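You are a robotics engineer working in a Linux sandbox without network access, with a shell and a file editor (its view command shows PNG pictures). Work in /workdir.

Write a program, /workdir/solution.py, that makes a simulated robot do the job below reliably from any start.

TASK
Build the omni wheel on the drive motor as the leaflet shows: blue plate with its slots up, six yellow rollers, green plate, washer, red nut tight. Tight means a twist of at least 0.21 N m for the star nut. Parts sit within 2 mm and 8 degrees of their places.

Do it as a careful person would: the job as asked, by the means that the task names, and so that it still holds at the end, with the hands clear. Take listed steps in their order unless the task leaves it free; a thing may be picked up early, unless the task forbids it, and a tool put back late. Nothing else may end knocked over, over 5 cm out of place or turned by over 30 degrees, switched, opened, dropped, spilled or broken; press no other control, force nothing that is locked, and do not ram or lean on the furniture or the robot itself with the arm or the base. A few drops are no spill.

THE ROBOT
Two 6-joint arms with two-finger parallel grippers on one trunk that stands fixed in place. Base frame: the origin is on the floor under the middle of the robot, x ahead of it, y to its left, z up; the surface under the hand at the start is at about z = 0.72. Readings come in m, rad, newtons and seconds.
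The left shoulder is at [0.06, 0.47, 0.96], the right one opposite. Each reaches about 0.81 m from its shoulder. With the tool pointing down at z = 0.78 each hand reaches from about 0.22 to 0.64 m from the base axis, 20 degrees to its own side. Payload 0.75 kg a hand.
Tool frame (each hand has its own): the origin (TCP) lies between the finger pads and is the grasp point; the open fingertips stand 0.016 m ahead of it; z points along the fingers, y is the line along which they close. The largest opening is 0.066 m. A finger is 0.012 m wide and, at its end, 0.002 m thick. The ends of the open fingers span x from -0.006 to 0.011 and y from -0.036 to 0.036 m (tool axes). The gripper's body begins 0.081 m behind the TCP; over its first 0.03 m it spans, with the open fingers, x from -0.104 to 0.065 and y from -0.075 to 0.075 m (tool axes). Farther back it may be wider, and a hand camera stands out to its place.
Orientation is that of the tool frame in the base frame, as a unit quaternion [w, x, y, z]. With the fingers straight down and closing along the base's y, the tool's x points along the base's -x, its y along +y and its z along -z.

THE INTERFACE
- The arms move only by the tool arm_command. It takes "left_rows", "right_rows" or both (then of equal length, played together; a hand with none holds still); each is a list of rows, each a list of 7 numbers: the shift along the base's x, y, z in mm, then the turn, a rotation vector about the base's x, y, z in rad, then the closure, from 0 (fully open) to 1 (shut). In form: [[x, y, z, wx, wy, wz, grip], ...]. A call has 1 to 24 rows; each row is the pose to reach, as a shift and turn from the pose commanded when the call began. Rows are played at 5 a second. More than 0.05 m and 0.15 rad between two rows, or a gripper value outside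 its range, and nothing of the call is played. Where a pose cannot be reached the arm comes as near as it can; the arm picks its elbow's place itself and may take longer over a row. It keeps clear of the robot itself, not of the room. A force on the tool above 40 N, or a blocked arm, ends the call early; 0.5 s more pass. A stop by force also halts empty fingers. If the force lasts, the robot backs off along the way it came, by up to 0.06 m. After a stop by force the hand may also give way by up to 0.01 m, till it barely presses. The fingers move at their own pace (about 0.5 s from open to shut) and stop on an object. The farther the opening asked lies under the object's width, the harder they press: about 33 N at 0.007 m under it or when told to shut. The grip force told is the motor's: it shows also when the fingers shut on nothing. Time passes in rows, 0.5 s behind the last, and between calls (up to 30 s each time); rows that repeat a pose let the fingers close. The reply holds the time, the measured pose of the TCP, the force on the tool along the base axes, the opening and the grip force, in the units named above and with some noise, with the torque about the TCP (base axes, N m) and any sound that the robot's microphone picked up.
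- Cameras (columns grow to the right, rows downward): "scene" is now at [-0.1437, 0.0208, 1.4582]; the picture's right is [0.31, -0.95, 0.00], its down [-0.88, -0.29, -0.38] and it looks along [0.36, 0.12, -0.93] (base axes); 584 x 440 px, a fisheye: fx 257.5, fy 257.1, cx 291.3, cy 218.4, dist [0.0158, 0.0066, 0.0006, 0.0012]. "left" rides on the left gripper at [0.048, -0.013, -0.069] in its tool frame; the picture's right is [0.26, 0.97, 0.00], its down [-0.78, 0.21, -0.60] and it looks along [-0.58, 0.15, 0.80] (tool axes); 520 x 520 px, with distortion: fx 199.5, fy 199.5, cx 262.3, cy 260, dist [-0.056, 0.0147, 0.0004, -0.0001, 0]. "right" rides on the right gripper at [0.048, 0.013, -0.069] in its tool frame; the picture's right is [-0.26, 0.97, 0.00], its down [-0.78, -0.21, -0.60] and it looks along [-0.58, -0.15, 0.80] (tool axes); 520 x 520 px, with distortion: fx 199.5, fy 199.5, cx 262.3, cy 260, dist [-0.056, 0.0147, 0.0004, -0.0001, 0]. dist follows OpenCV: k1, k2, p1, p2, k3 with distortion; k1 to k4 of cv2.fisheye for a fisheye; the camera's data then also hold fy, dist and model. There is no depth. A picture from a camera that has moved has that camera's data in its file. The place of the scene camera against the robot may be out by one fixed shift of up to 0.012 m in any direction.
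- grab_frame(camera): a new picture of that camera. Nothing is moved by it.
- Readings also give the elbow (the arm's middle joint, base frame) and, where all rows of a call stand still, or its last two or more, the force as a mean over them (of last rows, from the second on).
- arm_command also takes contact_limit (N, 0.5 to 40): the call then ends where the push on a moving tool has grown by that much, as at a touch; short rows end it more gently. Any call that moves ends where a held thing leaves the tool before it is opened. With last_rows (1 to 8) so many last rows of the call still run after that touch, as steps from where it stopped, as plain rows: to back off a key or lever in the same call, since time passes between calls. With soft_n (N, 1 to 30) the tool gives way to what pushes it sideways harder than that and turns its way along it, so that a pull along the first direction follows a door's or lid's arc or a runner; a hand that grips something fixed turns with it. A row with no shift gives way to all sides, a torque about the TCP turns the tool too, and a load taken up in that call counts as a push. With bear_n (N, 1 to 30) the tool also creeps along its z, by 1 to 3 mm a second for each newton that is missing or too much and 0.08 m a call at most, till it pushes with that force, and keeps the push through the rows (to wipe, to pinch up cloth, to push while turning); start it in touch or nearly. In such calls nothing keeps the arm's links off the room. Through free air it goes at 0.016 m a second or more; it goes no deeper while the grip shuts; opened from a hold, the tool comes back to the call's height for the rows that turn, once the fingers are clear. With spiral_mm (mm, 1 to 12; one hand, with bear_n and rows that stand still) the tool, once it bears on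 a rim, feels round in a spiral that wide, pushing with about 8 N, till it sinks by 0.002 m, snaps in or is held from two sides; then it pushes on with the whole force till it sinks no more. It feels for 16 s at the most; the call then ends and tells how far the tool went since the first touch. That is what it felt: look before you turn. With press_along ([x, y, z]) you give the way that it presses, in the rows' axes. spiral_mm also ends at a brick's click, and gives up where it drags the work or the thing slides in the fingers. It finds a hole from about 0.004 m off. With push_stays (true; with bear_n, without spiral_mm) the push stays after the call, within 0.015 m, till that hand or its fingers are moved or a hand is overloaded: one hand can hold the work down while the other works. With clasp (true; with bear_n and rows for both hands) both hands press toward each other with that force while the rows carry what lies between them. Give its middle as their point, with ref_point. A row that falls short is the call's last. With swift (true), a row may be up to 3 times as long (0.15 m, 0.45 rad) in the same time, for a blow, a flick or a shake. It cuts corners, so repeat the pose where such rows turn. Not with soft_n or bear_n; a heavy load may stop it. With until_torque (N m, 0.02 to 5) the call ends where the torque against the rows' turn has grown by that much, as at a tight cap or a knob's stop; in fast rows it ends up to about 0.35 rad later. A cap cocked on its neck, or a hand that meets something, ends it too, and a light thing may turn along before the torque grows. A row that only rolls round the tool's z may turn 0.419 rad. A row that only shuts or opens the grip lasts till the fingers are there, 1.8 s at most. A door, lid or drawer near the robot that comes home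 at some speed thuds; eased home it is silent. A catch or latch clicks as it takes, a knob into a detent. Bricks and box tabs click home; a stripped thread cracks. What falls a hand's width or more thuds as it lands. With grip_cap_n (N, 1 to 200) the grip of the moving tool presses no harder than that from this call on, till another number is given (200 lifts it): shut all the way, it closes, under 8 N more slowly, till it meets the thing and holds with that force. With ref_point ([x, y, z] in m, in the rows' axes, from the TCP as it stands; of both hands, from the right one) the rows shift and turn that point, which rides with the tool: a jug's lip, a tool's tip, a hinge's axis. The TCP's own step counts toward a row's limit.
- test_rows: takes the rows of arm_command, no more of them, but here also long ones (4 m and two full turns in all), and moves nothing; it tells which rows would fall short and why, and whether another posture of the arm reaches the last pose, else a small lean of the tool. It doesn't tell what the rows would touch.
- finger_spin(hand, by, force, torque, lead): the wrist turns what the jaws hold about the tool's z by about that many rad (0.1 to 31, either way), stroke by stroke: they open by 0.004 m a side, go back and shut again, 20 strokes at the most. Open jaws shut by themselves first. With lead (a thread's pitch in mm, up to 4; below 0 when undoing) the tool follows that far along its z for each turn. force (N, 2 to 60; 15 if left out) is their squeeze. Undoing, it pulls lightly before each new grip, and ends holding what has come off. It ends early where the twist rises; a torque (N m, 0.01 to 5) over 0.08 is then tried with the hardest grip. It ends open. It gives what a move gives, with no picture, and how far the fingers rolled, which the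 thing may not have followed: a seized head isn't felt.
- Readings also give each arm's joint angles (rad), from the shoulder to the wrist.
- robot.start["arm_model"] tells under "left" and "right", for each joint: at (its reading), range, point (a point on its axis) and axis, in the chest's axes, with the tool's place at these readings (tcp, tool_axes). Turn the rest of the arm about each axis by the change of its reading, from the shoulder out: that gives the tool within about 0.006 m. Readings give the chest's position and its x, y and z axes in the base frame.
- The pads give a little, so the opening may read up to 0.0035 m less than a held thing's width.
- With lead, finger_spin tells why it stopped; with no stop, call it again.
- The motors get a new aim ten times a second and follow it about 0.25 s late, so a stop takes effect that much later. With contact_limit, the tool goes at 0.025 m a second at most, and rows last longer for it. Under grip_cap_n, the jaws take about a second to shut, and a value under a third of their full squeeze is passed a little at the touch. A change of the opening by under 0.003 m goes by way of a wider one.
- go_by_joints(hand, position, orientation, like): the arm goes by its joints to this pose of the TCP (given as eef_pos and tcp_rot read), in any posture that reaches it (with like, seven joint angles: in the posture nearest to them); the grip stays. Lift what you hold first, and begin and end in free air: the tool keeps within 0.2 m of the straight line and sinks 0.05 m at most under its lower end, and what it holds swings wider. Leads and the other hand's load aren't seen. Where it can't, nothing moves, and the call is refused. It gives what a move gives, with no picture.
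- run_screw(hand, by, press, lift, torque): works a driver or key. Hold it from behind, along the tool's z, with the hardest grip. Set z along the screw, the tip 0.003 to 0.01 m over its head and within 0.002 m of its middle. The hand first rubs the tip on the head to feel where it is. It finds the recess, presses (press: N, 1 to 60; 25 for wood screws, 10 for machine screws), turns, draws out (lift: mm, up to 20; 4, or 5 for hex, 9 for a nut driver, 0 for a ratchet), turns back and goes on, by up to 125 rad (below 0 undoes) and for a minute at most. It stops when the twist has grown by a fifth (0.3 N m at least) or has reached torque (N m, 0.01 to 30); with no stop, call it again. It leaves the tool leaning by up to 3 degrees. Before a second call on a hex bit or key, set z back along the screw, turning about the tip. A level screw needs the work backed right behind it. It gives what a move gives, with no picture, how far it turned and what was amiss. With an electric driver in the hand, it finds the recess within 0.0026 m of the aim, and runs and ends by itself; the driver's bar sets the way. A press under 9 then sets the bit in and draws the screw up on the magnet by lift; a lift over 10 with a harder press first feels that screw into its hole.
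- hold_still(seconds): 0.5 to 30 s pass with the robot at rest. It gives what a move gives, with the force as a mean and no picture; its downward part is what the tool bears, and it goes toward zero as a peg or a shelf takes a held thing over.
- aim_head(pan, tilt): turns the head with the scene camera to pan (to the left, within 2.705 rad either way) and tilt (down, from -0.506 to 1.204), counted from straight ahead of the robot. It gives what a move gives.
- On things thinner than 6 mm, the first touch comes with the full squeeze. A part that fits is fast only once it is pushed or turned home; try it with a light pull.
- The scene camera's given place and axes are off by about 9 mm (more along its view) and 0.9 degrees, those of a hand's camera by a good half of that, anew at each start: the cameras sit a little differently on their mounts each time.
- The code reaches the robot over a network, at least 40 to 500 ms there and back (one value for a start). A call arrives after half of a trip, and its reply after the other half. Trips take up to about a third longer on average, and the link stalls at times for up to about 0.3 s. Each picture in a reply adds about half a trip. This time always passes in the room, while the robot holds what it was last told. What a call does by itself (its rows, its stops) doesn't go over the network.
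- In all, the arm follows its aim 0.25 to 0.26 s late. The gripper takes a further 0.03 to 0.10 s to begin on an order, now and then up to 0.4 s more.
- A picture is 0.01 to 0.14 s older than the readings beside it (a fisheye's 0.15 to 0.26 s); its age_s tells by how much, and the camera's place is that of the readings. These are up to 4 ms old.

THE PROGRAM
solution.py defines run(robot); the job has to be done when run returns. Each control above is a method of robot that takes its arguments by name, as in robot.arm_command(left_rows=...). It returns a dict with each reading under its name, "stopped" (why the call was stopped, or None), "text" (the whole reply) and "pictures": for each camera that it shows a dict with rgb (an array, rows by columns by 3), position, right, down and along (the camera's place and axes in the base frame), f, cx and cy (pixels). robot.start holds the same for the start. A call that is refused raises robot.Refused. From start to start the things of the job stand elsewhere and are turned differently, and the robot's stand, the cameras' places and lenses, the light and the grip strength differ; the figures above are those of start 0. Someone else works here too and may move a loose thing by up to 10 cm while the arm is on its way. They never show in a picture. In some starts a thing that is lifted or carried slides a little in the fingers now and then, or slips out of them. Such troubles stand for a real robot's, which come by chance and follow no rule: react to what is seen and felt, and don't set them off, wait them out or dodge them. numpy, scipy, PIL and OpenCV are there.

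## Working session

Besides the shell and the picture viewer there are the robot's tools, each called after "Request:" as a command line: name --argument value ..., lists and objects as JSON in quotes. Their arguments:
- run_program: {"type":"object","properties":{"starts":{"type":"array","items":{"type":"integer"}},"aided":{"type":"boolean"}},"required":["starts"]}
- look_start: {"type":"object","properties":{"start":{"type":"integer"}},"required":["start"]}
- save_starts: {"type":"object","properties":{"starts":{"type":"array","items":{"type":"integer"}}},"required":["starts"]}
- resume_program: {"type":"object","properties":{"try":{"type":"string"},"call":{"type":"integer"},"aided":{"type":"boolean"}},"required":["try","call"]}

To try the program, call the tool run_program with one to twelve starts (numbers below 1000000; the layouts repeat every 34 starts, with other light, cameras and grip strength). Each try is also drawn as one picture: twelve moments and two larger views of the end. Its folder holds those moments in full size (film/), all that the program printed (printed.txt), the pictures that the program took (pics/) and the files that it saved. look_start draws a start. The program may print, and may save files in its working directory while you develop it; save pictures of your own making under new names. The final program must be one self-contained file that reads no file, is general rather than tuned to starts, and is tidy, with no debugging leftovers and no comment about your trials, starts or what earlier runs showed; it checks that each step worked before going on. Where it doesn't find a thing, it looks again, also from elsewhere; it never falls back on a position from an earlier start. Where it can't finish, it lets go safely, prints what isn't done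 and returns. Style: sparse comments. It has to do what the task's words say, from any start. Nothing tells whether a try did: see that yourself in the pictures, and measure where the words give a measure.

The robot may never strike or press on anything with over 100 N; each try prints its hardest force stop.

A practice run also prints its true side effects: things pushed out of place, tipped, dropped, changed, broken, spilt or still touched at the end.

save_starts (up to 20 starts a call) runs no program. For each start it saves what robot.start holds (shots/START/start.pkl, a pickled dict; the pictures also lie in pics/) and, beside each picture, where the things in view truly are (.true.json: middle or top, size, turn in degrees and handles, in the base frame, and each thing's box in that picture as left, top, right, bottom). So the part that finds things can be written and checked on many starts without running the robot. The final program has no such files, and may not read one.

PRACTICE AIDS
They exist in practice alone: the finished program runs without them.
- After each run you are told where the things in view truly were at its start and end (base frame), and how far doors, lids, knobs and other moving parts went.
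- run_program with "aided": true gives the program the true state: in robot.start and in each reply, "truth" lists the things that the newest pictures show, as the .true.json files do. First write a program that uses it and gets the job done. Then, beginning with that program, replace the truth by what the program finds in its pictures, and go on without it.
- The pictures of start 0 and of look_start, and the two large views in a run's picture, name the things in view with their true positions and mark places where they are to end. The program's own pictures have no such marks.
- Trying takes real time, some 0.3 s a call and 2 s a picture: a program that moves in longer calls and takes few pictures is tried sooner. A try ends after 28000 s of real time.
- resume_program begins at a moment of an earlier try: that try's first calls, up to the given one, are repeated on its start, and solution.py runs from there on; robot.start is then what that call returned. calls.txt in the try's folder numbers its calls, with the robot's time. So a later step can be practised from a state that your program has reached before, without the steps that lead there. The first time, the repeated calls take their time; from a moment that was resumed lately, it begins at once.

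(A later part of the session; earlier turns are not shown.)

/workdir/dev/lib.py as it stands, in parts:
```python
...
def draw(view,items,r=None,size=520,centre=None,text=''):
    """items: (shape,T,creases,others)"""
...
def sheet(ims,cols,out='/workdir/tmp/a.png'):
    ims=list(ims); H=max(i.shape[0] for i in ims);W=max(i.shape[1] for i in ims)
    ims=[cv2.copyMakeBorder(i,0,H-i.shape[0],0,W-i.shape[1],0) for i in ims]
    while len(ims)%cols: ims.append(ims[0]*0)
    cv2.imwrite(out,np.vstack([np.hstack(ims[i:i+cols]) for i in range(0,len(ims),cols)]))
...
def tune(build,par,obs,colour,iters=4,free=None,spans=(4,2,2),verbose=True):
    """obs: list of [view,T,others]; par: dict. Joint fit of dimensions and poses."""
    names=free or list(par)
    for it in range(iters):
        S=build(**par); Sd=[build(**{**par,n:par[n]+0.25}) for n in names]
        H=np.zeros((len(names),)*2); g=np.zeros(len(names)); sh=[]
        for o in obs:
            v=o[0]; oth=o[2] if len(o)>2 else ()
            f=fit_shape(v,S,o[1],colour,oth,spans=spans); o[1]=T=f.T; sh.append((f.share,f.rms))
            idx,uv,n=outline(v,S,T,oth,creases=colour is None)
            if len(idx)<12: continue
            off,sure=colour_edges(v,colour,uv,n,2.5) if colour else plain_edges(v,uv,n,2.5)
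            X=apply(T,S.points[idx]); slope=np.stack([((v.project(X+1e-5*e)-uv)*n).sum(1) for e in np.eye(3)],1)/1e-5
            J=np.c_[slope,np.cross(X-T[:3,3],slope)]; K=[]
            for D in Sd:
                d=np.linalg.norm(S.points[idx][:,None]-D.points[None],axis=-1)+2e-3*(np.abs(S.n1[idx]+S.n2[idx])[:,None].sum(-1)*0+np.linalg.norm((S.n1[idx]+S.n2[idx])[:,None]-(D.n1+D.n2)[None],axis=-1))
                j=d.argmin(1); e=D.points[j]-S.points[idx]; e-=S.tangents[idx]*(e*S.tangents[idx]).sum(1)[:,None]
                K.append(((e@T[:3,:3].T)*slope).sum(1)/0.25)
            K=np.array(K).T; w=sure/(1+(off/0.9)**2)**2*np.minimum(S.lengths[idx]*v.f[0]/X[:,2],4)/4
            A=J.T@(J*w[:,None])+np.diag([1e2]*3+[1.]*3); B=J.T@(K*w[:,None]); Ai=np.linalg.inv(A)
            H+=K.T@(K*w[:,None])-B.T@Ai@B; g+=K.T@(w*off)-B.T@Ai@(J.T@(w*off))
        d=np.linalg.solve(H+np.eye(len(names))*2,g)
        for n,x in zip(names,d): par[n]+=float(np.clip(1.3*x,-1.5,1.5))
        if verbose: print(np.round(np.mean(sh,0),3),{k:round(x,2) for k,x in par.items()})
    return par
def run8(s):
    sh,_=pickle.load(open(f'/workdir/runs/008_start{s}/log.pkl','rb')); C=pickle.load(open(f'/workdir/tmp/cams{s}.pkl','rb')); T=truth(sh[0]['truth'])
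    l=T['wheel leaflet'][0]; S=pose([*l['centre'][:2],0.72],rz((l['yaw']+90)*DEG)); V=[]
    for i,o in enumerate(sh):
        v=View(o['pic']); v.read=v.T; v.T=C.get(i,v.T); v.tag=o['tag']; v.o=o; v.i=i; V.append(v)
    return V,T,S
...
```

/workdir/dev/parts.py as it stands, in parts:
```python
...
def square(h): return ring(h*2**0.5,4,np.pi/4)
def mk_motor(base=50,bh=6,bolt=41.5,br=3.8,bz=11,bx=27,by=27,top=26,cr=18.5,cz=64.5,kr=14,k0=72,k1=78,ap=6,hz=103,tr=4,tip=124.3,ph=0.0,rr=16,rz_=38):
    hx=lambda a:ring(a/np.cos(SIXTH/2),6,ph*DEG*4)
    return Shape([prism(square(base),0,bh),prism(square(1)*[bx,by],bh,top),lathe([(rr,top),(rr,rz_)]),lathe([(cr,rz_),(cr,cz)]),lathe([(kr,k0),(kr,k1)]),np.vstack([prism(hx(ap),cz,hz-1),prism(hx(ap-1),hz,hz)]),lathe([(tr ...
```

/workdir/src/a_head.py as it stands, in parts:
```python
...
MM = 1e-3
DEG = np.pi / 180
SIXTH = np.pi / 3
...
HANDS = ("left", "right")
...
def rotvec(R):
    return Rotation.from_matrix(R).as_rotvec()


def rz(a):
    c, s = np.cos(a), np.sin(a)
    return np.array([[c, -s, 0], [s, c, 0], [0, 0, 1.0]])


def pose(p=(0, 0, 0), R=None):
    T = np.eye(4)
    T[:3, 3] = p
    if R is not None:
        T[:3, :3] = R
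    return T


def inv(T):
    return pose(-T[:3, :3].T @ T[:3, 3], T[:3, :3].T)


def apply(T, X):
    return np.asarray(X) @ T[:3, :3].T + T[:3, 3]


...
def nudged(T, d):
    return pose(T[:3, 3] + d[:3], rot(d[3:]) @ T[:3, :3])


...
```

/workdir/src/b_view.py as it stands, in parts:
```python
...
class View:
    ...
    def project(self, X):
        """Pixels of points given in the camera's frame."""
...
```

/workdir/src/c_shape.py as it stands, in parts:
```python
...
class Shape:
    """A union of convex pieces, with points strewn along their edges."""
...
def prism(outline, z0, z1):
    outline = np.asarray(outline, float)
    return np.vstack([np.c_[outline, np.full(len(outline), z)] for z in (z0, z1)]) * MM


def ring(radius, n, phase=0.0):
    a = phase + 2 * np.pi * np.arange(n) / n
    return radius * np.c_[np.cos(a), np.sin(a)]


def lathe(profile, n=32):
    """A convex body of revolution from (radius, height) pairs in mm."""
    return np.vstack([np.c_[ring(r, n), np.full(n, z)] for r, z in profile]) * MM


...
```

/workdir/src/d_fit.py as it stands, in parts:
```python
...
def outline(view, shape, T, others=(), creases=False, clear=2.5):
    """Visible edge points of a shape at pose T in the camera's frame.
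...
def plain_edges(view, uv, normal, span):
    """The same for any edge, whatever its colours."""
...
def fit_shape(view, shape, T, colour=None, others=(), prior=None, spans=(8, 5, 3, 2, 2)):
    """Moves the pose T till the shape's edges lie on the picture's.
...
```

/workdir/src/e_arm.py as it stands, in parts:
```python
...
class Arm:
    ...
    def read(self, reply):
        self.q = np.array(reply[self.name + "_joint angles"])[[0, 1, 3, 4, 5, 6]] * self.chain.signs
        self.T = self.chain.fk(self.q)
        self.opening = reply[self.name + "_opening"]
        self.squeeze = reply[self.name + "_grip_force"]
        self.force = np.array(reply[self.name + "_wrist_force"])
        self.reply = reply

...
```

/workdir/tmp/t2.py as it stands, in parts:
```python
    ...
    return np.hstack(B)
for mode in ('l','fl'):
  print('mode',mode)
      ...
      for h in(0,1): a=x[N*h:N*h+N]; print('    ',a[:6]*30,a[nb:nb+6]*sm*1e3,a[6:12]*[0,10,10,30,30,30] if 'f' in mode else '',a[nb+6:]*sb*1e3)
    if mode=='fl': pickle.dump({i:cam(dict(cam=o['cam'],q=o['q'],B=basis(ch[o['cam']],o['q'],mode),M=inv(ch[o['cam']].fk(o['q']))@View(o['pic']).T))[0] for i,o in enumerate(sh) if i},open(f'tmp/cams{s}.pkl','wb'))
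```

View /workdir/tmp/a.png

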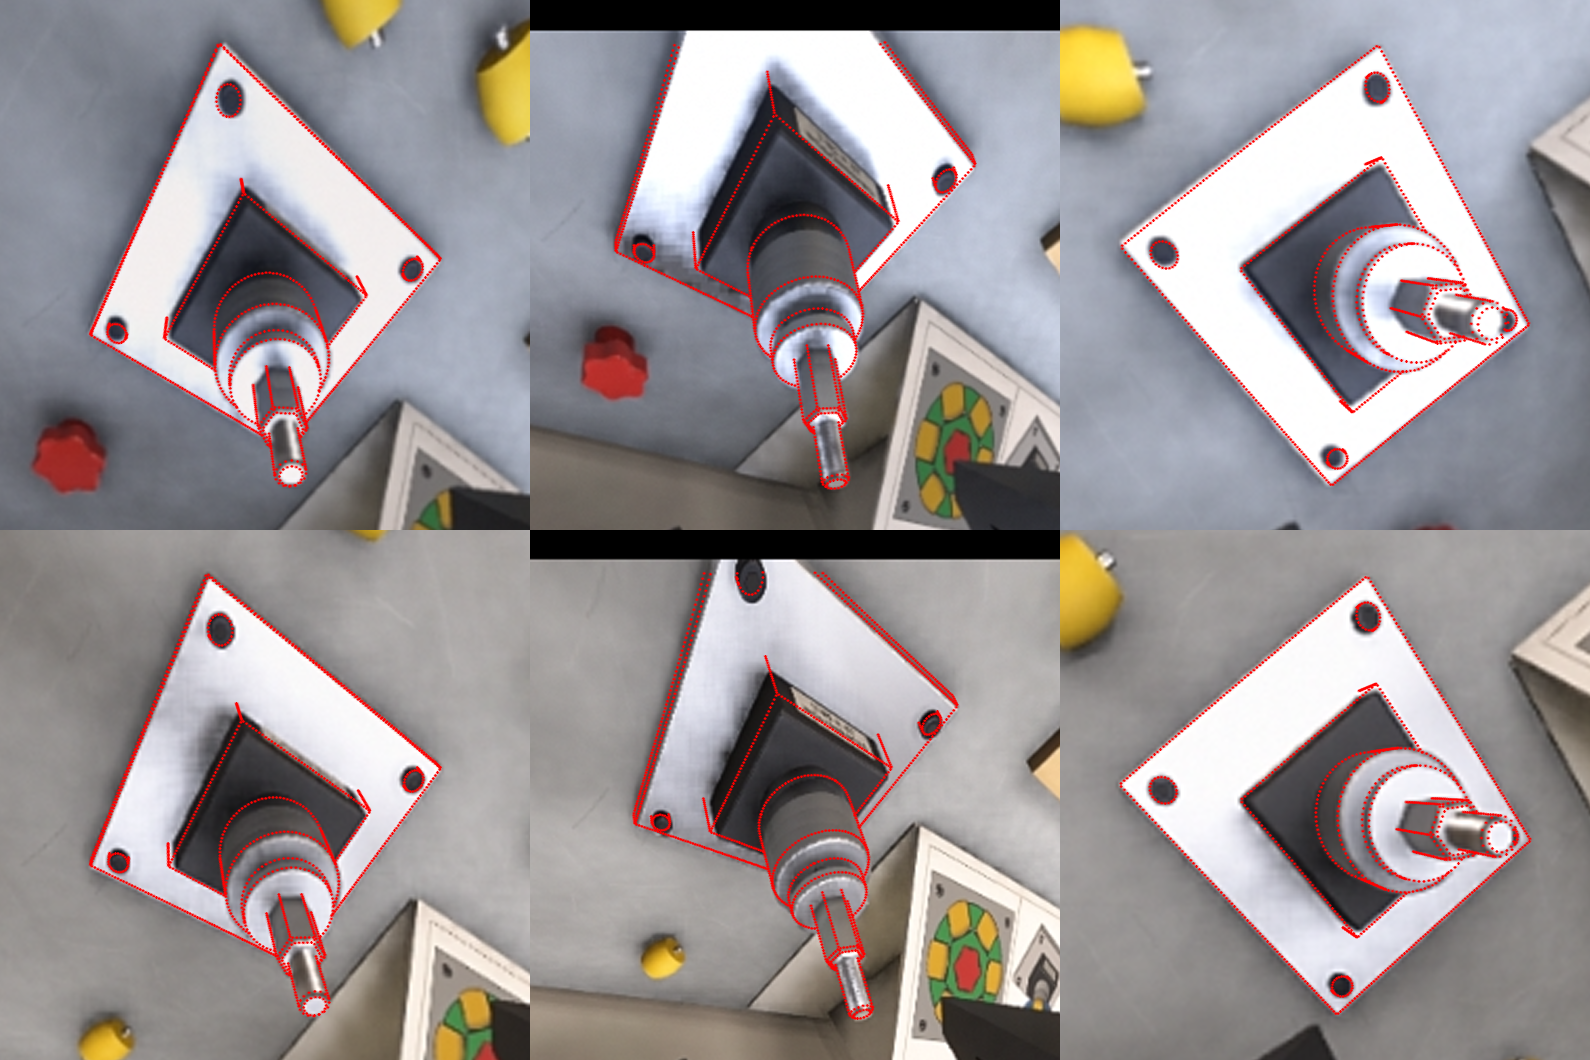

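```bash
cd /workdir; export OMP_NUM_THREADS=1 OPENBLAS_NUM_THREADS=1; python3 - <<'E'
s=open('dev/parts.py').read(); s=s[:s.index('def mk_motor')]
s+='''def mk_motor(base=50,bh=8,bolt=41.5,br=4,bz=12,bx=26,by=26,top=24,cr=18.5,cz=64.5,kr=14,k0=72,k1=78,ap=6,hz=103,tr=4,tip=124.3,ph=7.5,rr=16,rz_=38):
    hx=lambda a:ring(a/np.cos(SIXTH/2),6,ph*DEG*4); g=0.15
    return Shape([prism(square(base),0,bh),prism(square(1)*[bx,by],bh+g,top),lathe([(rr,top),(rr,rz_)]),lathe([(cr,rz_),(cr,cz)]),lathe([(kr,k0),(kr,k1)]),np.vstack([prism(hx(ap),k1+g,hz-1),prism(hx(ap-1),hz,hz)]),lathe([(tr,hz),(tr,tip-1),(tr-1,tip)],16)]+[prism(ring(br,12)+c,bh+g,bz) for c in square(bolt)],spacing=1.2*MM)
'''
open('dev/parts.py','w').write(s)
E
cat > tmp/t.py <<'E'
exec(open('dev/lib.py').read()); exec(open('dev/parts.py').read())
S0=mk_motor(); ims=[]; obs=[]
for s,c in ((5,(-10,-3.9,0)),(28,(-5.3,-2.6,0)),(7,(-6.2,-3.3,0))):
    V,T,S=run8(s); M=S@pose([-0.085+c[0]*MM,-0.287+c[1]*MM,0]); vs=[v for v in V if v.tag=='motor']
    for v in vs: obs.append([v,inv(v.T)@M,(),s])
obs=obs[:24]
p=tune(mk_motor,dict(bh=8,bolt=41.5,br=4,bz=12,bx=26,by=26,top=24,cr=18.5,cz=64.5,kr=14,k0=72,k1=78,ap=6,hz=103,tr=4,tip=124.3,ph=7.5),obs,None,iters=4,spans=(3,2,2))
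S=mk_motor(**p)
for o in obs: W=o[0].T@o[1]; print(o[3],W[:3,3]*1e3,rotvec(W[:3,:3])/DEG)
sheet([draw(o[0],[(S,o[1],True)],size=530) for o in obs[1:12:2]],3)
E
time python3 tmp/t.py
```

```text
Still running in the background as job /tmp/bash_jobs.1000/bdb84715783f (pid 2901).
```

View /workdir/tmp/a.png

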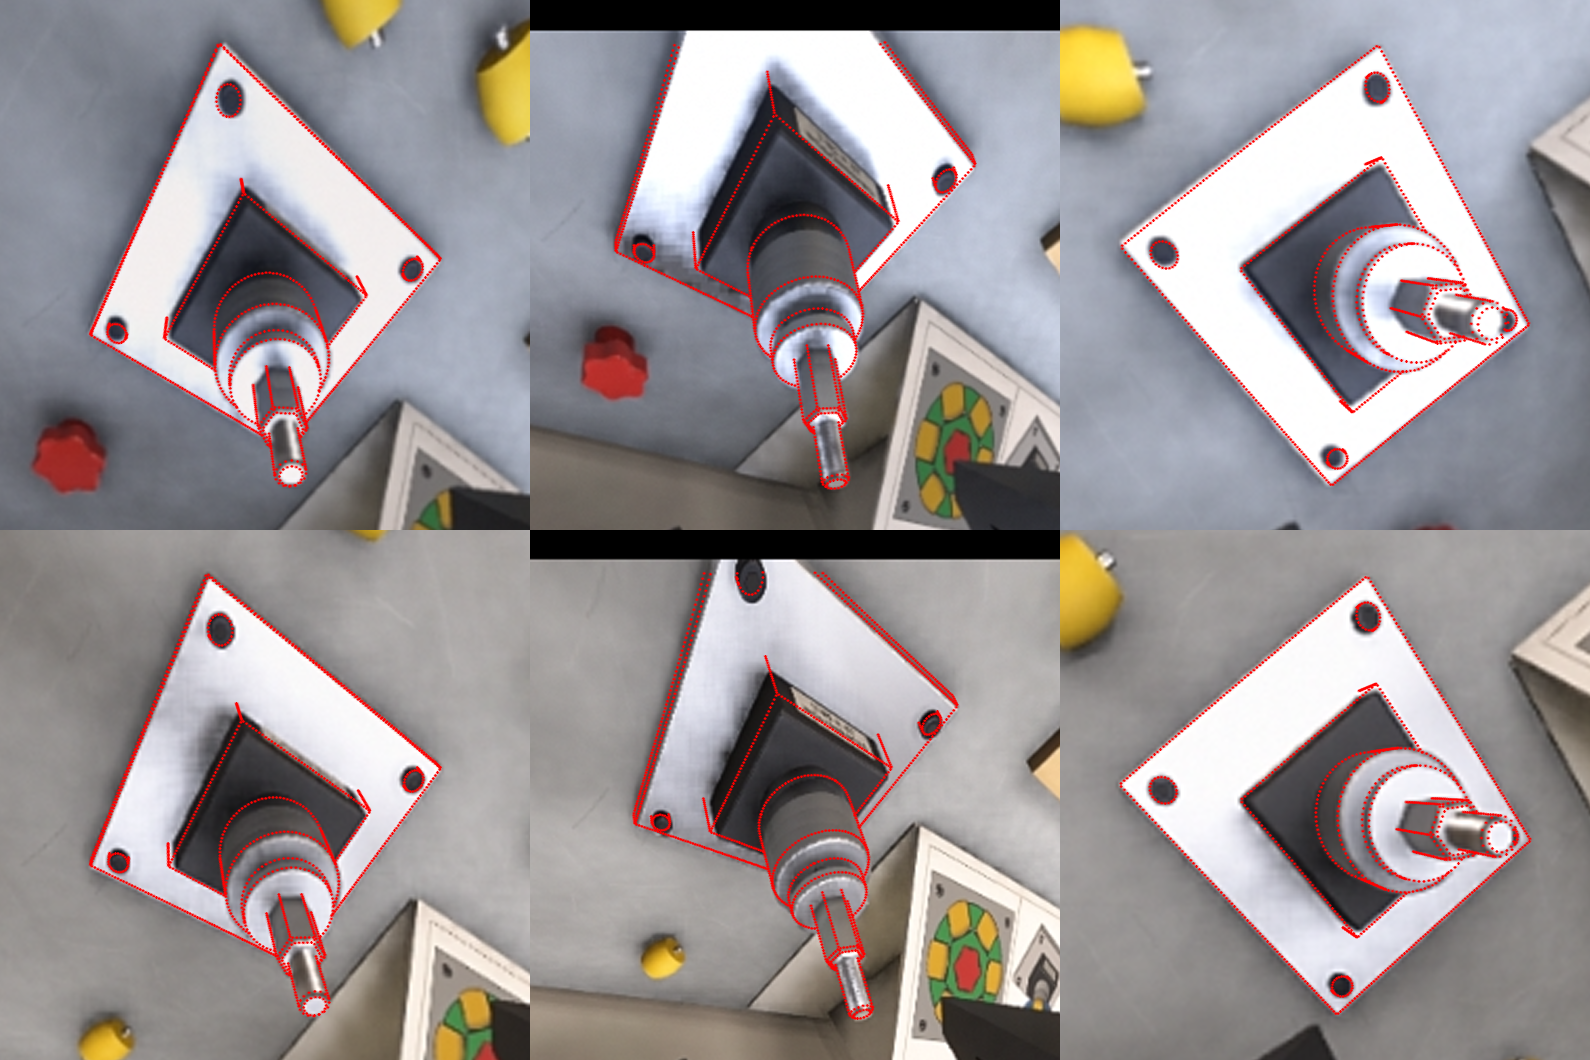

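```bash
cd /workdir; kill -- -$(cat /tmp/bash_jobs.1000/bdb84715783f/pid); export OMP_NUM_THREADS=1 OPENBLAS_NUM_THREADS=1; python3 - <<'E'
s=open('dev/lib.py').read()
a=s.index("            for D in Sd:"); b=s.index("            K=np.array(K).T")
s=s[:a]+"            for e in Sd: K.append(((e[idx]@T[:3,:3].T)*slope).sum(1)/0.25)\n"+s[b:]
s=s.replace("        H=np.zeros((len(names),)*2)","        key=lambda D:np.c_[D.points,2e-3*(D.n1+D.n2)]; Sd=[D.points[cKDTree(key(D)).query(key(S))[1]]-S.points for D in Sd]; Sd=[e-S.tangents*(e*S.tangents).sum(1)[:,None] for e in Sd]; Sd=[e*(np.linalg.norm(e,axis=1)<0.6e-3)[:,None] for e in Sd]\n        H=np.zeros((len(names),)*2)")
s="import os; os.environ['OPENBLAS_NUM_THREADS']='1'\nfrom scipy.spatial import cKDTree\n"+s
open('dev/lib.py','w').write(s)
E
time timeout 500 python3 tmp/t.py
```

```text
[0.629 0.294] {'bh': 7.66, 'bolt': 41.47, 'br': 3.92, 'bz': 11.67, 'bx': 25.89, 'by': 25.76, 'top': 24.11, 'cr': 18.39, 'cz': 65.16, 'kr': 13.92, 'k0': 72.28, 'k1': 78.31, 'ap': 5.97, 'hz': 103.11, 'tr': 3.89, 'tip': 124.09, 'ph': 7.92}
[0.663 0.28 ] {'bh': 7.5, 'bolt': 41.45, 'br': 3.89, 'bz': 11.52, 'bx': 25.86, 'by': 25.61, 'top': 24.17, 'cr': 18.32, 'cz': 65.74, 'kr': 13.88, 'k0': 72.66, 'k1': 78.54, 'ap': 5.93, 'hz': 103.29, 'tr': 3.8, 'tip': 124.02, 'ph': 8.24}
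[0.676 0.276] {'bh': 7.31, 'bolt': 41.45, 'br': 3.88, 'bz': 11.36, 'bx': 25.86, 'by': 25.52, 'top': 24.17, 'cr': 18.29, 'cz': 66.12, 'kr': 13.88, 'k0': 73.15, 'k1': 78.67, 'ap': 5.9, 'hz': 103.46, 'tr': 3.74, 'tip': 123.98, 'ph': 8.47}
[0.688 0.277] {'bh': 7.08, 'bolt': 41.45, 'br': 3.87, 'bz': 11.14, 'bx': 25.86, 'by': 25.46, 'top': 24.12, 'cr': 18.3, 'cz': 66.33, 'kr': 13.87, 'k0': 73.48, 'k1': 78.7, 'ap': 5.88, 'hz': 103.52, 'tr': 3.7, 'tip': 123.87, 'ph': 8.67}
5 [500.9037  15.3307 719.6618] [-0.2735 -0.102   0.0484]
5 [500.6252  15.224  720.2627] [-0.4948  0.2945  0.2483]
5 [500.7299  14.9922 719.7007] [-0.202   0.1809  0.0786]
5 [500.649   15.1161 719.4325] [-0.1966 -0.1737  0.11  ]
5 [500.3281  15.5353 719.7967] [-0.8321  0.1008 -0.1188]
5 [500.4     14.7795 720.8137] [-0.6674  0.3662  0.1628]
5 [500.7387  15.2915 718.2612] [0.4562 0.1175 0.3306]
5 [501.1584  15.6607 720.9057] [0.9733 0.1242 1.1959]
5 [500.9184  14.9152 717.7519] [0.2195 0.0031 0.3618]
5 [500.4452  15.4859 718.3638] [0.1273 0.3573 0.2693]
5 [501.7518  17.1501 719.2982] [0.9977 0.218  0.4313]
5 [500.0242  16.0297 721.1665] [-0.0601  0.1357 -0.3775]
28 [450.9115 -34.3081 719.3009] [-0.0751  0.1362  0.0869]
28 [450.7098 -34.3287 721.4716] [0.0643 0.0765 0.1681]
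28 [450.6558 -34.7957 718.9119] [0.0958 0.1214 0.0326]
28 [450.5347 -34.0788 719.7176] [0.0848 0.0211 0.1778]
28 [450.3134 -35.5634 721.9866] [ 0.0684 -0.6094 -0.6704]
28 [452.0266 -34.4555 719.858 ] [-0.2784  0.0456  0.4517]
28 [451.0384 -33.8943 721.2077] [-0.6064 -0.9717  0.3375]
28 [451.8388 -35.3949 718.5732] [-0.6018 -0.3497  0.4695]
28 [451.9597 -33.5755 722.9403] [-0.0781  0.0672  0.4842]
28 [451.3045 -34.6403 723.1753] [-0.7408  0.1188  0.1969]
28 [451.5463 -33.8779 720.1896] [-0.0976 -0.82    0.3883]
28 [450.6827 -33.1303 721.8446] [0.0522 0.6037 0.0835]
real	0m21.434s
user	0m20.765s
sys	0m0.507s
```

```bash
cd /workdir; sed -i 's/^p=tune.*/p=tune(mk_motor,dict(bh=6.5,bolt=41.5,br=3.9,bz=10.6,bx=25.9,by=25.5,top=24,cr=18.3,cz=66.3,kr=13.9,k0=73.5,k1=78.7,ap=5.9,hz=103.5,tr=3.7,tip=123.9,ph=8.7),obs,None,iters=10,spans=(2,2))/; s/^for o in obs: W.*/print(np.mean([(o[0].T@o[1])[2,3] for o in obs]))/; s/obs=obs\[:24\]//' tmp/t.py; time timeout 500 python3 tmp/t.py | tail -3
```

```text
[0.75  0.269] {'bh': 5.17, 'bolt': 41.43, 'br': 3.89, 'bz': 9.54, 'bx': 25.98, 'by': 25.11, 'top': 26.27, 'cr': 18.36, 'cz': 66.46, 'kr': 13.85, 'k0': 73.65, 'k1': 78.5, 'ap': 5.83, 'hz': 103.37, 'tr': 3.68, 'tip': 123.5, 'ph': 12.79}
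[0.762 0.266] {'bh': 5.06, 'bolt': 41.43, 'br': 3.88, 'bz': 9.45, 'bx': 25.93, 'by': 25.11, 'top': 26.57, 'cr': 18.37, 'cz': 66.37, 'kr': 13.86, 'k0': 73.54, 'k1': 78.4, 'ap': 5.85, 'hz': 103.25, 'tr': 3.7, 'tip': 123.38, 'ph': 13.48}
0.7214358287742704
real	0m43.399s
user	0m42.901s
sys	0m0.520s
```

View /workdir/tmp/a.png

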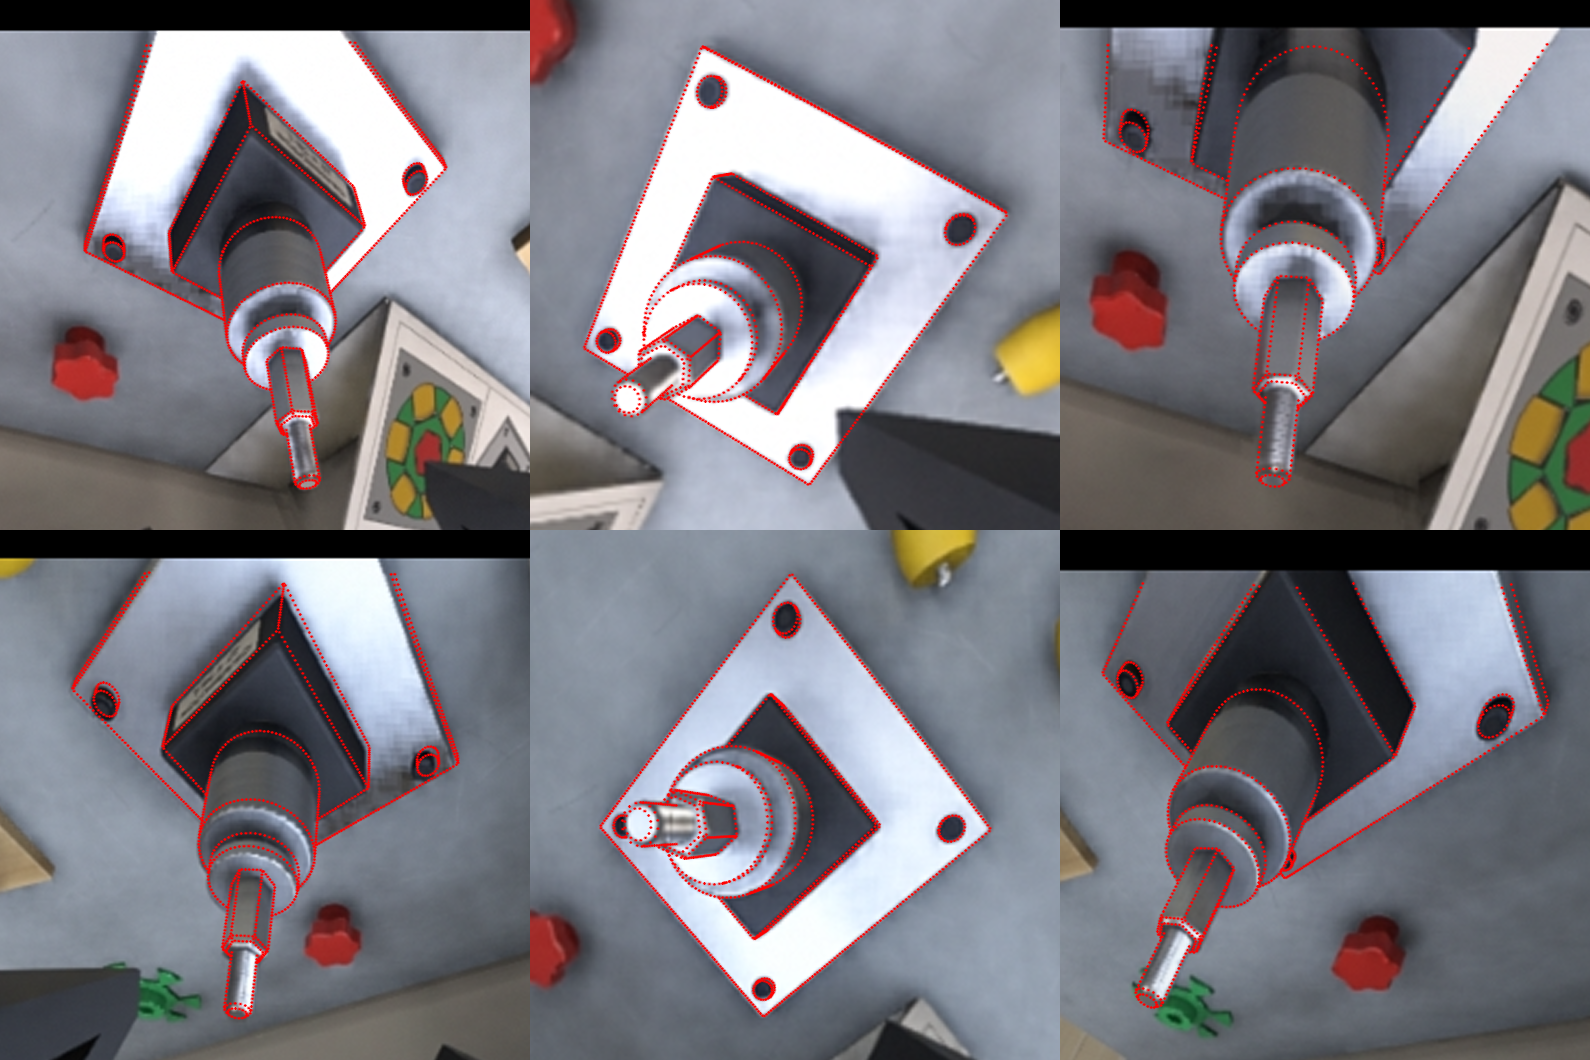

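```bash
cd /workdir; cat > tmp/t.py <<'E'
exec(open('dev/lib.py').read()); exec(open('dev/parts.py').read())
ims=[]; obs=[]
for s,c in ((5,(-10,-3.9,0)),(28,(-5.3,-2.6,0)),(7,(-6.2,-3.3,0)),(20,(22,-10,0.05))):
    V,T,S=run8(s); M=S@pose([-0.085+c[0]*MM,-0.287+c[1]*MM,0],rz(c[2])); vs=[v for v in V if v.tag=='motor']
    for v in vs: obs.append([v,inv(v.T)@M,(),s])
p=dict(bh=6,bolt=41.43,br=3.9,bz=10.8,bx=25.9,by=25.1,top=28,cr=18.4,cz=68,kr=13.9,k0=75,k1=80,ap=5.9,hz=105,tr=3.7,tip=125,ph=0.,rr=17,rz_=41)
S=mk_motor(**p)
for o in obs: o[1]=fit_shape(o[0],S,o[1],spans=(6,4,3,2)).T
p=tune(mk_motor,p,obs,None,iters=5,spans=(2,2),free=[k for k in p if k!='k1'])
print(np.mean([(o[0].T@o[1])[2,3] for o in obs]))
for s in (5,28,7,20):
    q=dict(p); tune(mk_motor,q,[o for o in obs if o[3]==s],None,iters=5,spans=(2,),free=['ph'],verbose=False); print(s,q['ph']*4,np.median([np.r_[(o[0].T@o[1])[:3,3]*1e3,rotvec((o[0].T@o[1])[:3,:3])/DEG] for o in obs if o[3]==s],0))
E
time timeout 500 python3 tmp/t.py | tail -6
```

```text
[0.784 0.26 ] {'bh': 6.46, 'bolt': 41.41, 'br': 3.86, 'bz': 10.93, 'bx': 25.73, 'by': 25.22, 'top': 28.6, 'cr': 18.41, 'cz': 67.91, 'kr': 13.89, 'k0': 75.12, 'k1': 80, 'ap': 5.93, 'hz': 104.78, 'tr': 3.8, 'tip': 124.71, 'ph': 0.03, 'rr': 17.07, 'rz_': 41.92}
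0.7205932800444591
5 0.10004864231672173 [500.86    15.3255 719.9357   0.0664  -0.3184   0.3155]
28 0.6140212567136843 [451.0143 -34.0679 721.1372  -0.0061   0.1449   0.1859]
7 -0.4458172861726229 [450.2016 -35.1337 719.6865   0.1695  -0.1976   0.4059]
20 0.4088649338562351 [500.3058  15.1943 721.2682   0.3101  -0.8266   0.005 ]
real	0m43.683s
user	0m42.836s
sys	0m0.815s
```

```bash
cd /workdir; cat > tmp/t.py <<'E'
exec(open('dev/lib.py').read()); exec(open('dev/parts.py').read())
V,T,S=run8(5); vs=[v for v in V if v.tag=='fing']; ims=[]
for v in [vs[i] for i in(0,2,4,5,6,8)]:
    im=(np.clip(v.rgb/255,0,1)**0.6*255).astype(np.uint8)[130:430,20:500,::-1]; im=cv2.resize(im,None,fx=1.6,fy=1.6,interpolation=cv2.INTER_CUBIC); cv2.putText(im,f"{v.o['cam']} {v.o['opening']*1e3:.1f}",(4,16),0,0.6,(0,255,255),1); ims.append(im)
sheet(ims,2)
E
python3 tmp/t.py
```

```text
(no output)
```

View /workdir/tmp/a.png

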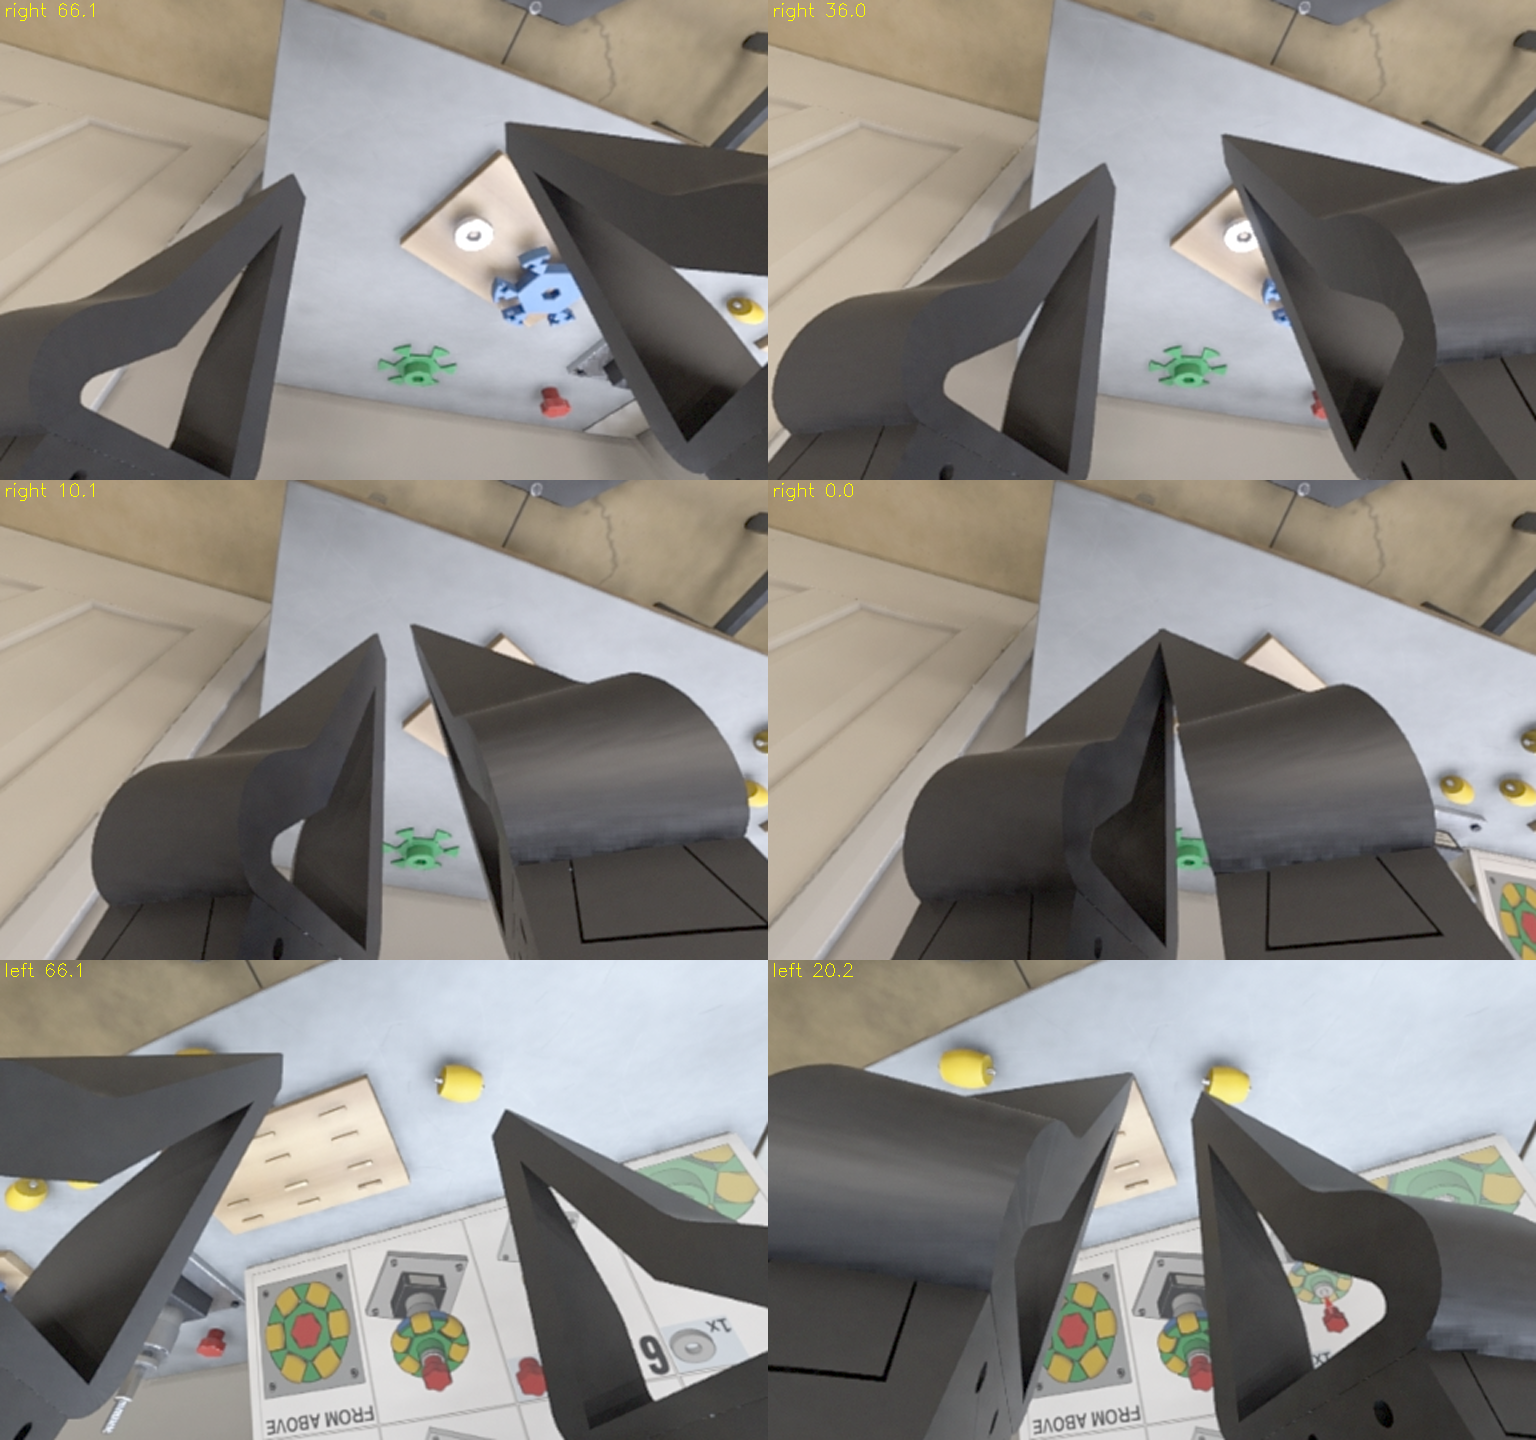

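```bash
cd /workdir; python3 - <<'E'
s=open('tmp/t2.py').read()
s=s.replace("for mode in ('l','fl')","for mode in ('l',)").replace("if mode=='fl'","if mode=='l'")
s+="    pickle.dump({h:nudged(next(o['M'] for o in obs if o['cam']==h),x[N*i+nb:N*i+nb+6]*sm) for i,h in enumerate(HANDS)},open(f'tmp/mount{s}.pkl','wb'))\n"
open('dev/ba8.py','w').write(s)
E
python3 dev/ba8.py >/dev/null
cat > tmp/t.py <<'E'
exec(open('dev/lib.py').read()); exec(open('dev/parts.py').read())
from scipy.optimize import least_squares
def corners(p,o):
    xa,xb,t,z,sa,sb,si,so,y0=p; h=60
    one=np.array([[x,y+o/2*1e3+y0,zz] for zz,xs,ys in((z,(xa,xb),(0,t)),(z-h,(xa-sa*h,xb+sb*h),(si*h,t+so*h))) for x in xs for y in ys])*MM
    return [one,one*[1,-1,1]]
p=np.array([-3.5,8.5,2,16,.36,.3,.1,.42,0]); obs=[]; M0=[]
for s in(5,7,20,28):
    V,T,S=run8(s); m=pickle.load(open(f'tmp/mount{s}.pkl','rb'))
    for h in HANDS:
        M0.append(m[h]); obs+=[(v,len(M0)-1,v.o['opening']) for v in V if v.tag=='fing' and v.o['cam']==h and v.o['opening']>0.005]
x=np.zeros((8,6)); sm=np.r_[[.001]*3,[.004]*3]
for span in (10,8,6,4,3,2,2):
    D=[]
    for v,k,o in obs:
        C=corners(p,o); S=Shape(C); T=inv(nudged(M0[k],x[k]*sm)); idx,uv,n=outline(v,S,T); X=S.points[idx]
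        keep=X[:,2]>np.where(X[:,0]>0,-0.008,-0.035); idx,uv,n,X=idx[keep],uv[keep],n[keep],X[keep]
        off,sure=plain_edges(v,uv,n,span); P=np.vstack(C); W=np.zeros((len(X),16))
        for i,(a,t) in enumerate(zip(X,S.tangents[idx])):
            d=np.linalg.norm(np.cross(P-a,t),axis=1)+1e-3*(np.arange(16)//8!=S.piece[idx[i]]); j,l=np.argsort(d)[:2]; u=(a-P[j])@(P[l]-P[j])/((P[l]-P[j])**2).sum(); W[i,j]=1-u; W[i,l]=u
        D.append((W,uv+off[:,None]*n,n,sure))
    def res(z,raw=False):
        r=[(((v.project(apply(inv(nudged(M0[k],z[9+6*k:][:6]*sm)),W@np.vstack(corners(z[:9],o))))-g)*n).sum(1))*su for (v,k,o),(W,g,n,su) in zip(obs,D)]
        return np.r_[np.concatenate(r),z[9:]]
    f=least_squares(res,np.r_[p,x.ravel()],loss='cauchy',f_scale=span/4,x_scale=np.r_[1,1,1,1,.03,.03,.03,.03,1,np.ones(48)],max_nfev=6); p=f.x[:9]; x=f.x[9:].reshape(8,6); print(p,np.median(np.abs(f.fun)))
print(x*sm*1e3)
sheet([draw(v,[(Shape(corners(p,o)),inv(nudged(M0[k],x[k]*sm)))],r=130,centre=(260,290),size=400) for v,k,o in obs[:8]],4)
E
time python3 tmp/t.py
```

```text
[-1.7379  7.848   2.2343 16.3258  0.3693  0.2081  0.1029  0.4334  0.0666] 0.22511954300582943
[-1.4842  8.1693  1.6813 16.423   0.3668  0.2002  0.1021  0.4467  0.0214] 0.13361958297394788
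[-1.467   8.212   1.6086 16.4008  0.3651  0.1987  0.1014  0.4504  0.0219] 0.12507150877631695
[-1.4274  8.2509  1.6061 16.3268  0.364   0.1984  0.1009  0.4508  0.017 ] 0.12078437100386658
[-1.3774  8.2998  1.6102 16.2596  0.3636  0.1981  0.1008  0.4512  0.013 ] 0.11674039950209265
[-1.2375  8.4332  1.6225 16.1563  0.3632  0.1979  0.1006  0.4513  0.0058] 0.1131223567423129
[-1.2383  8.4319  1.6225 16.1564  0.3632  0.198   0.1006  0.4513  0.0058] 0.11288959828689801
[[ 0.876   0.4001  0.3405  1.5657  1.2845  3.5266]
 [-0.1709  0.3451  0.0823  0.1005  0.7491  7.2079]
 [-0.3233  0.2432  1.3145  1.6955  1.4866  7.9972]
 [-0.3654 -0.2832  0.0817  3.0285 -1.6015  5.9255]
 [ 0.8224 -0.0665 -0.3584  1.3594 -0.7066 11.9808]
 [ 0.5913 -0.7747 -1.4437  1.297  -1.1218  1.0302]
 [ 0.      0.     -0.      0.      0.      0.    ]
 [-0.0656 -0.7097 -1.305   1.3605  0.608   4.298 ]]
real	0m26.227s
user	0m25.466s
sys	0m0.748s
```

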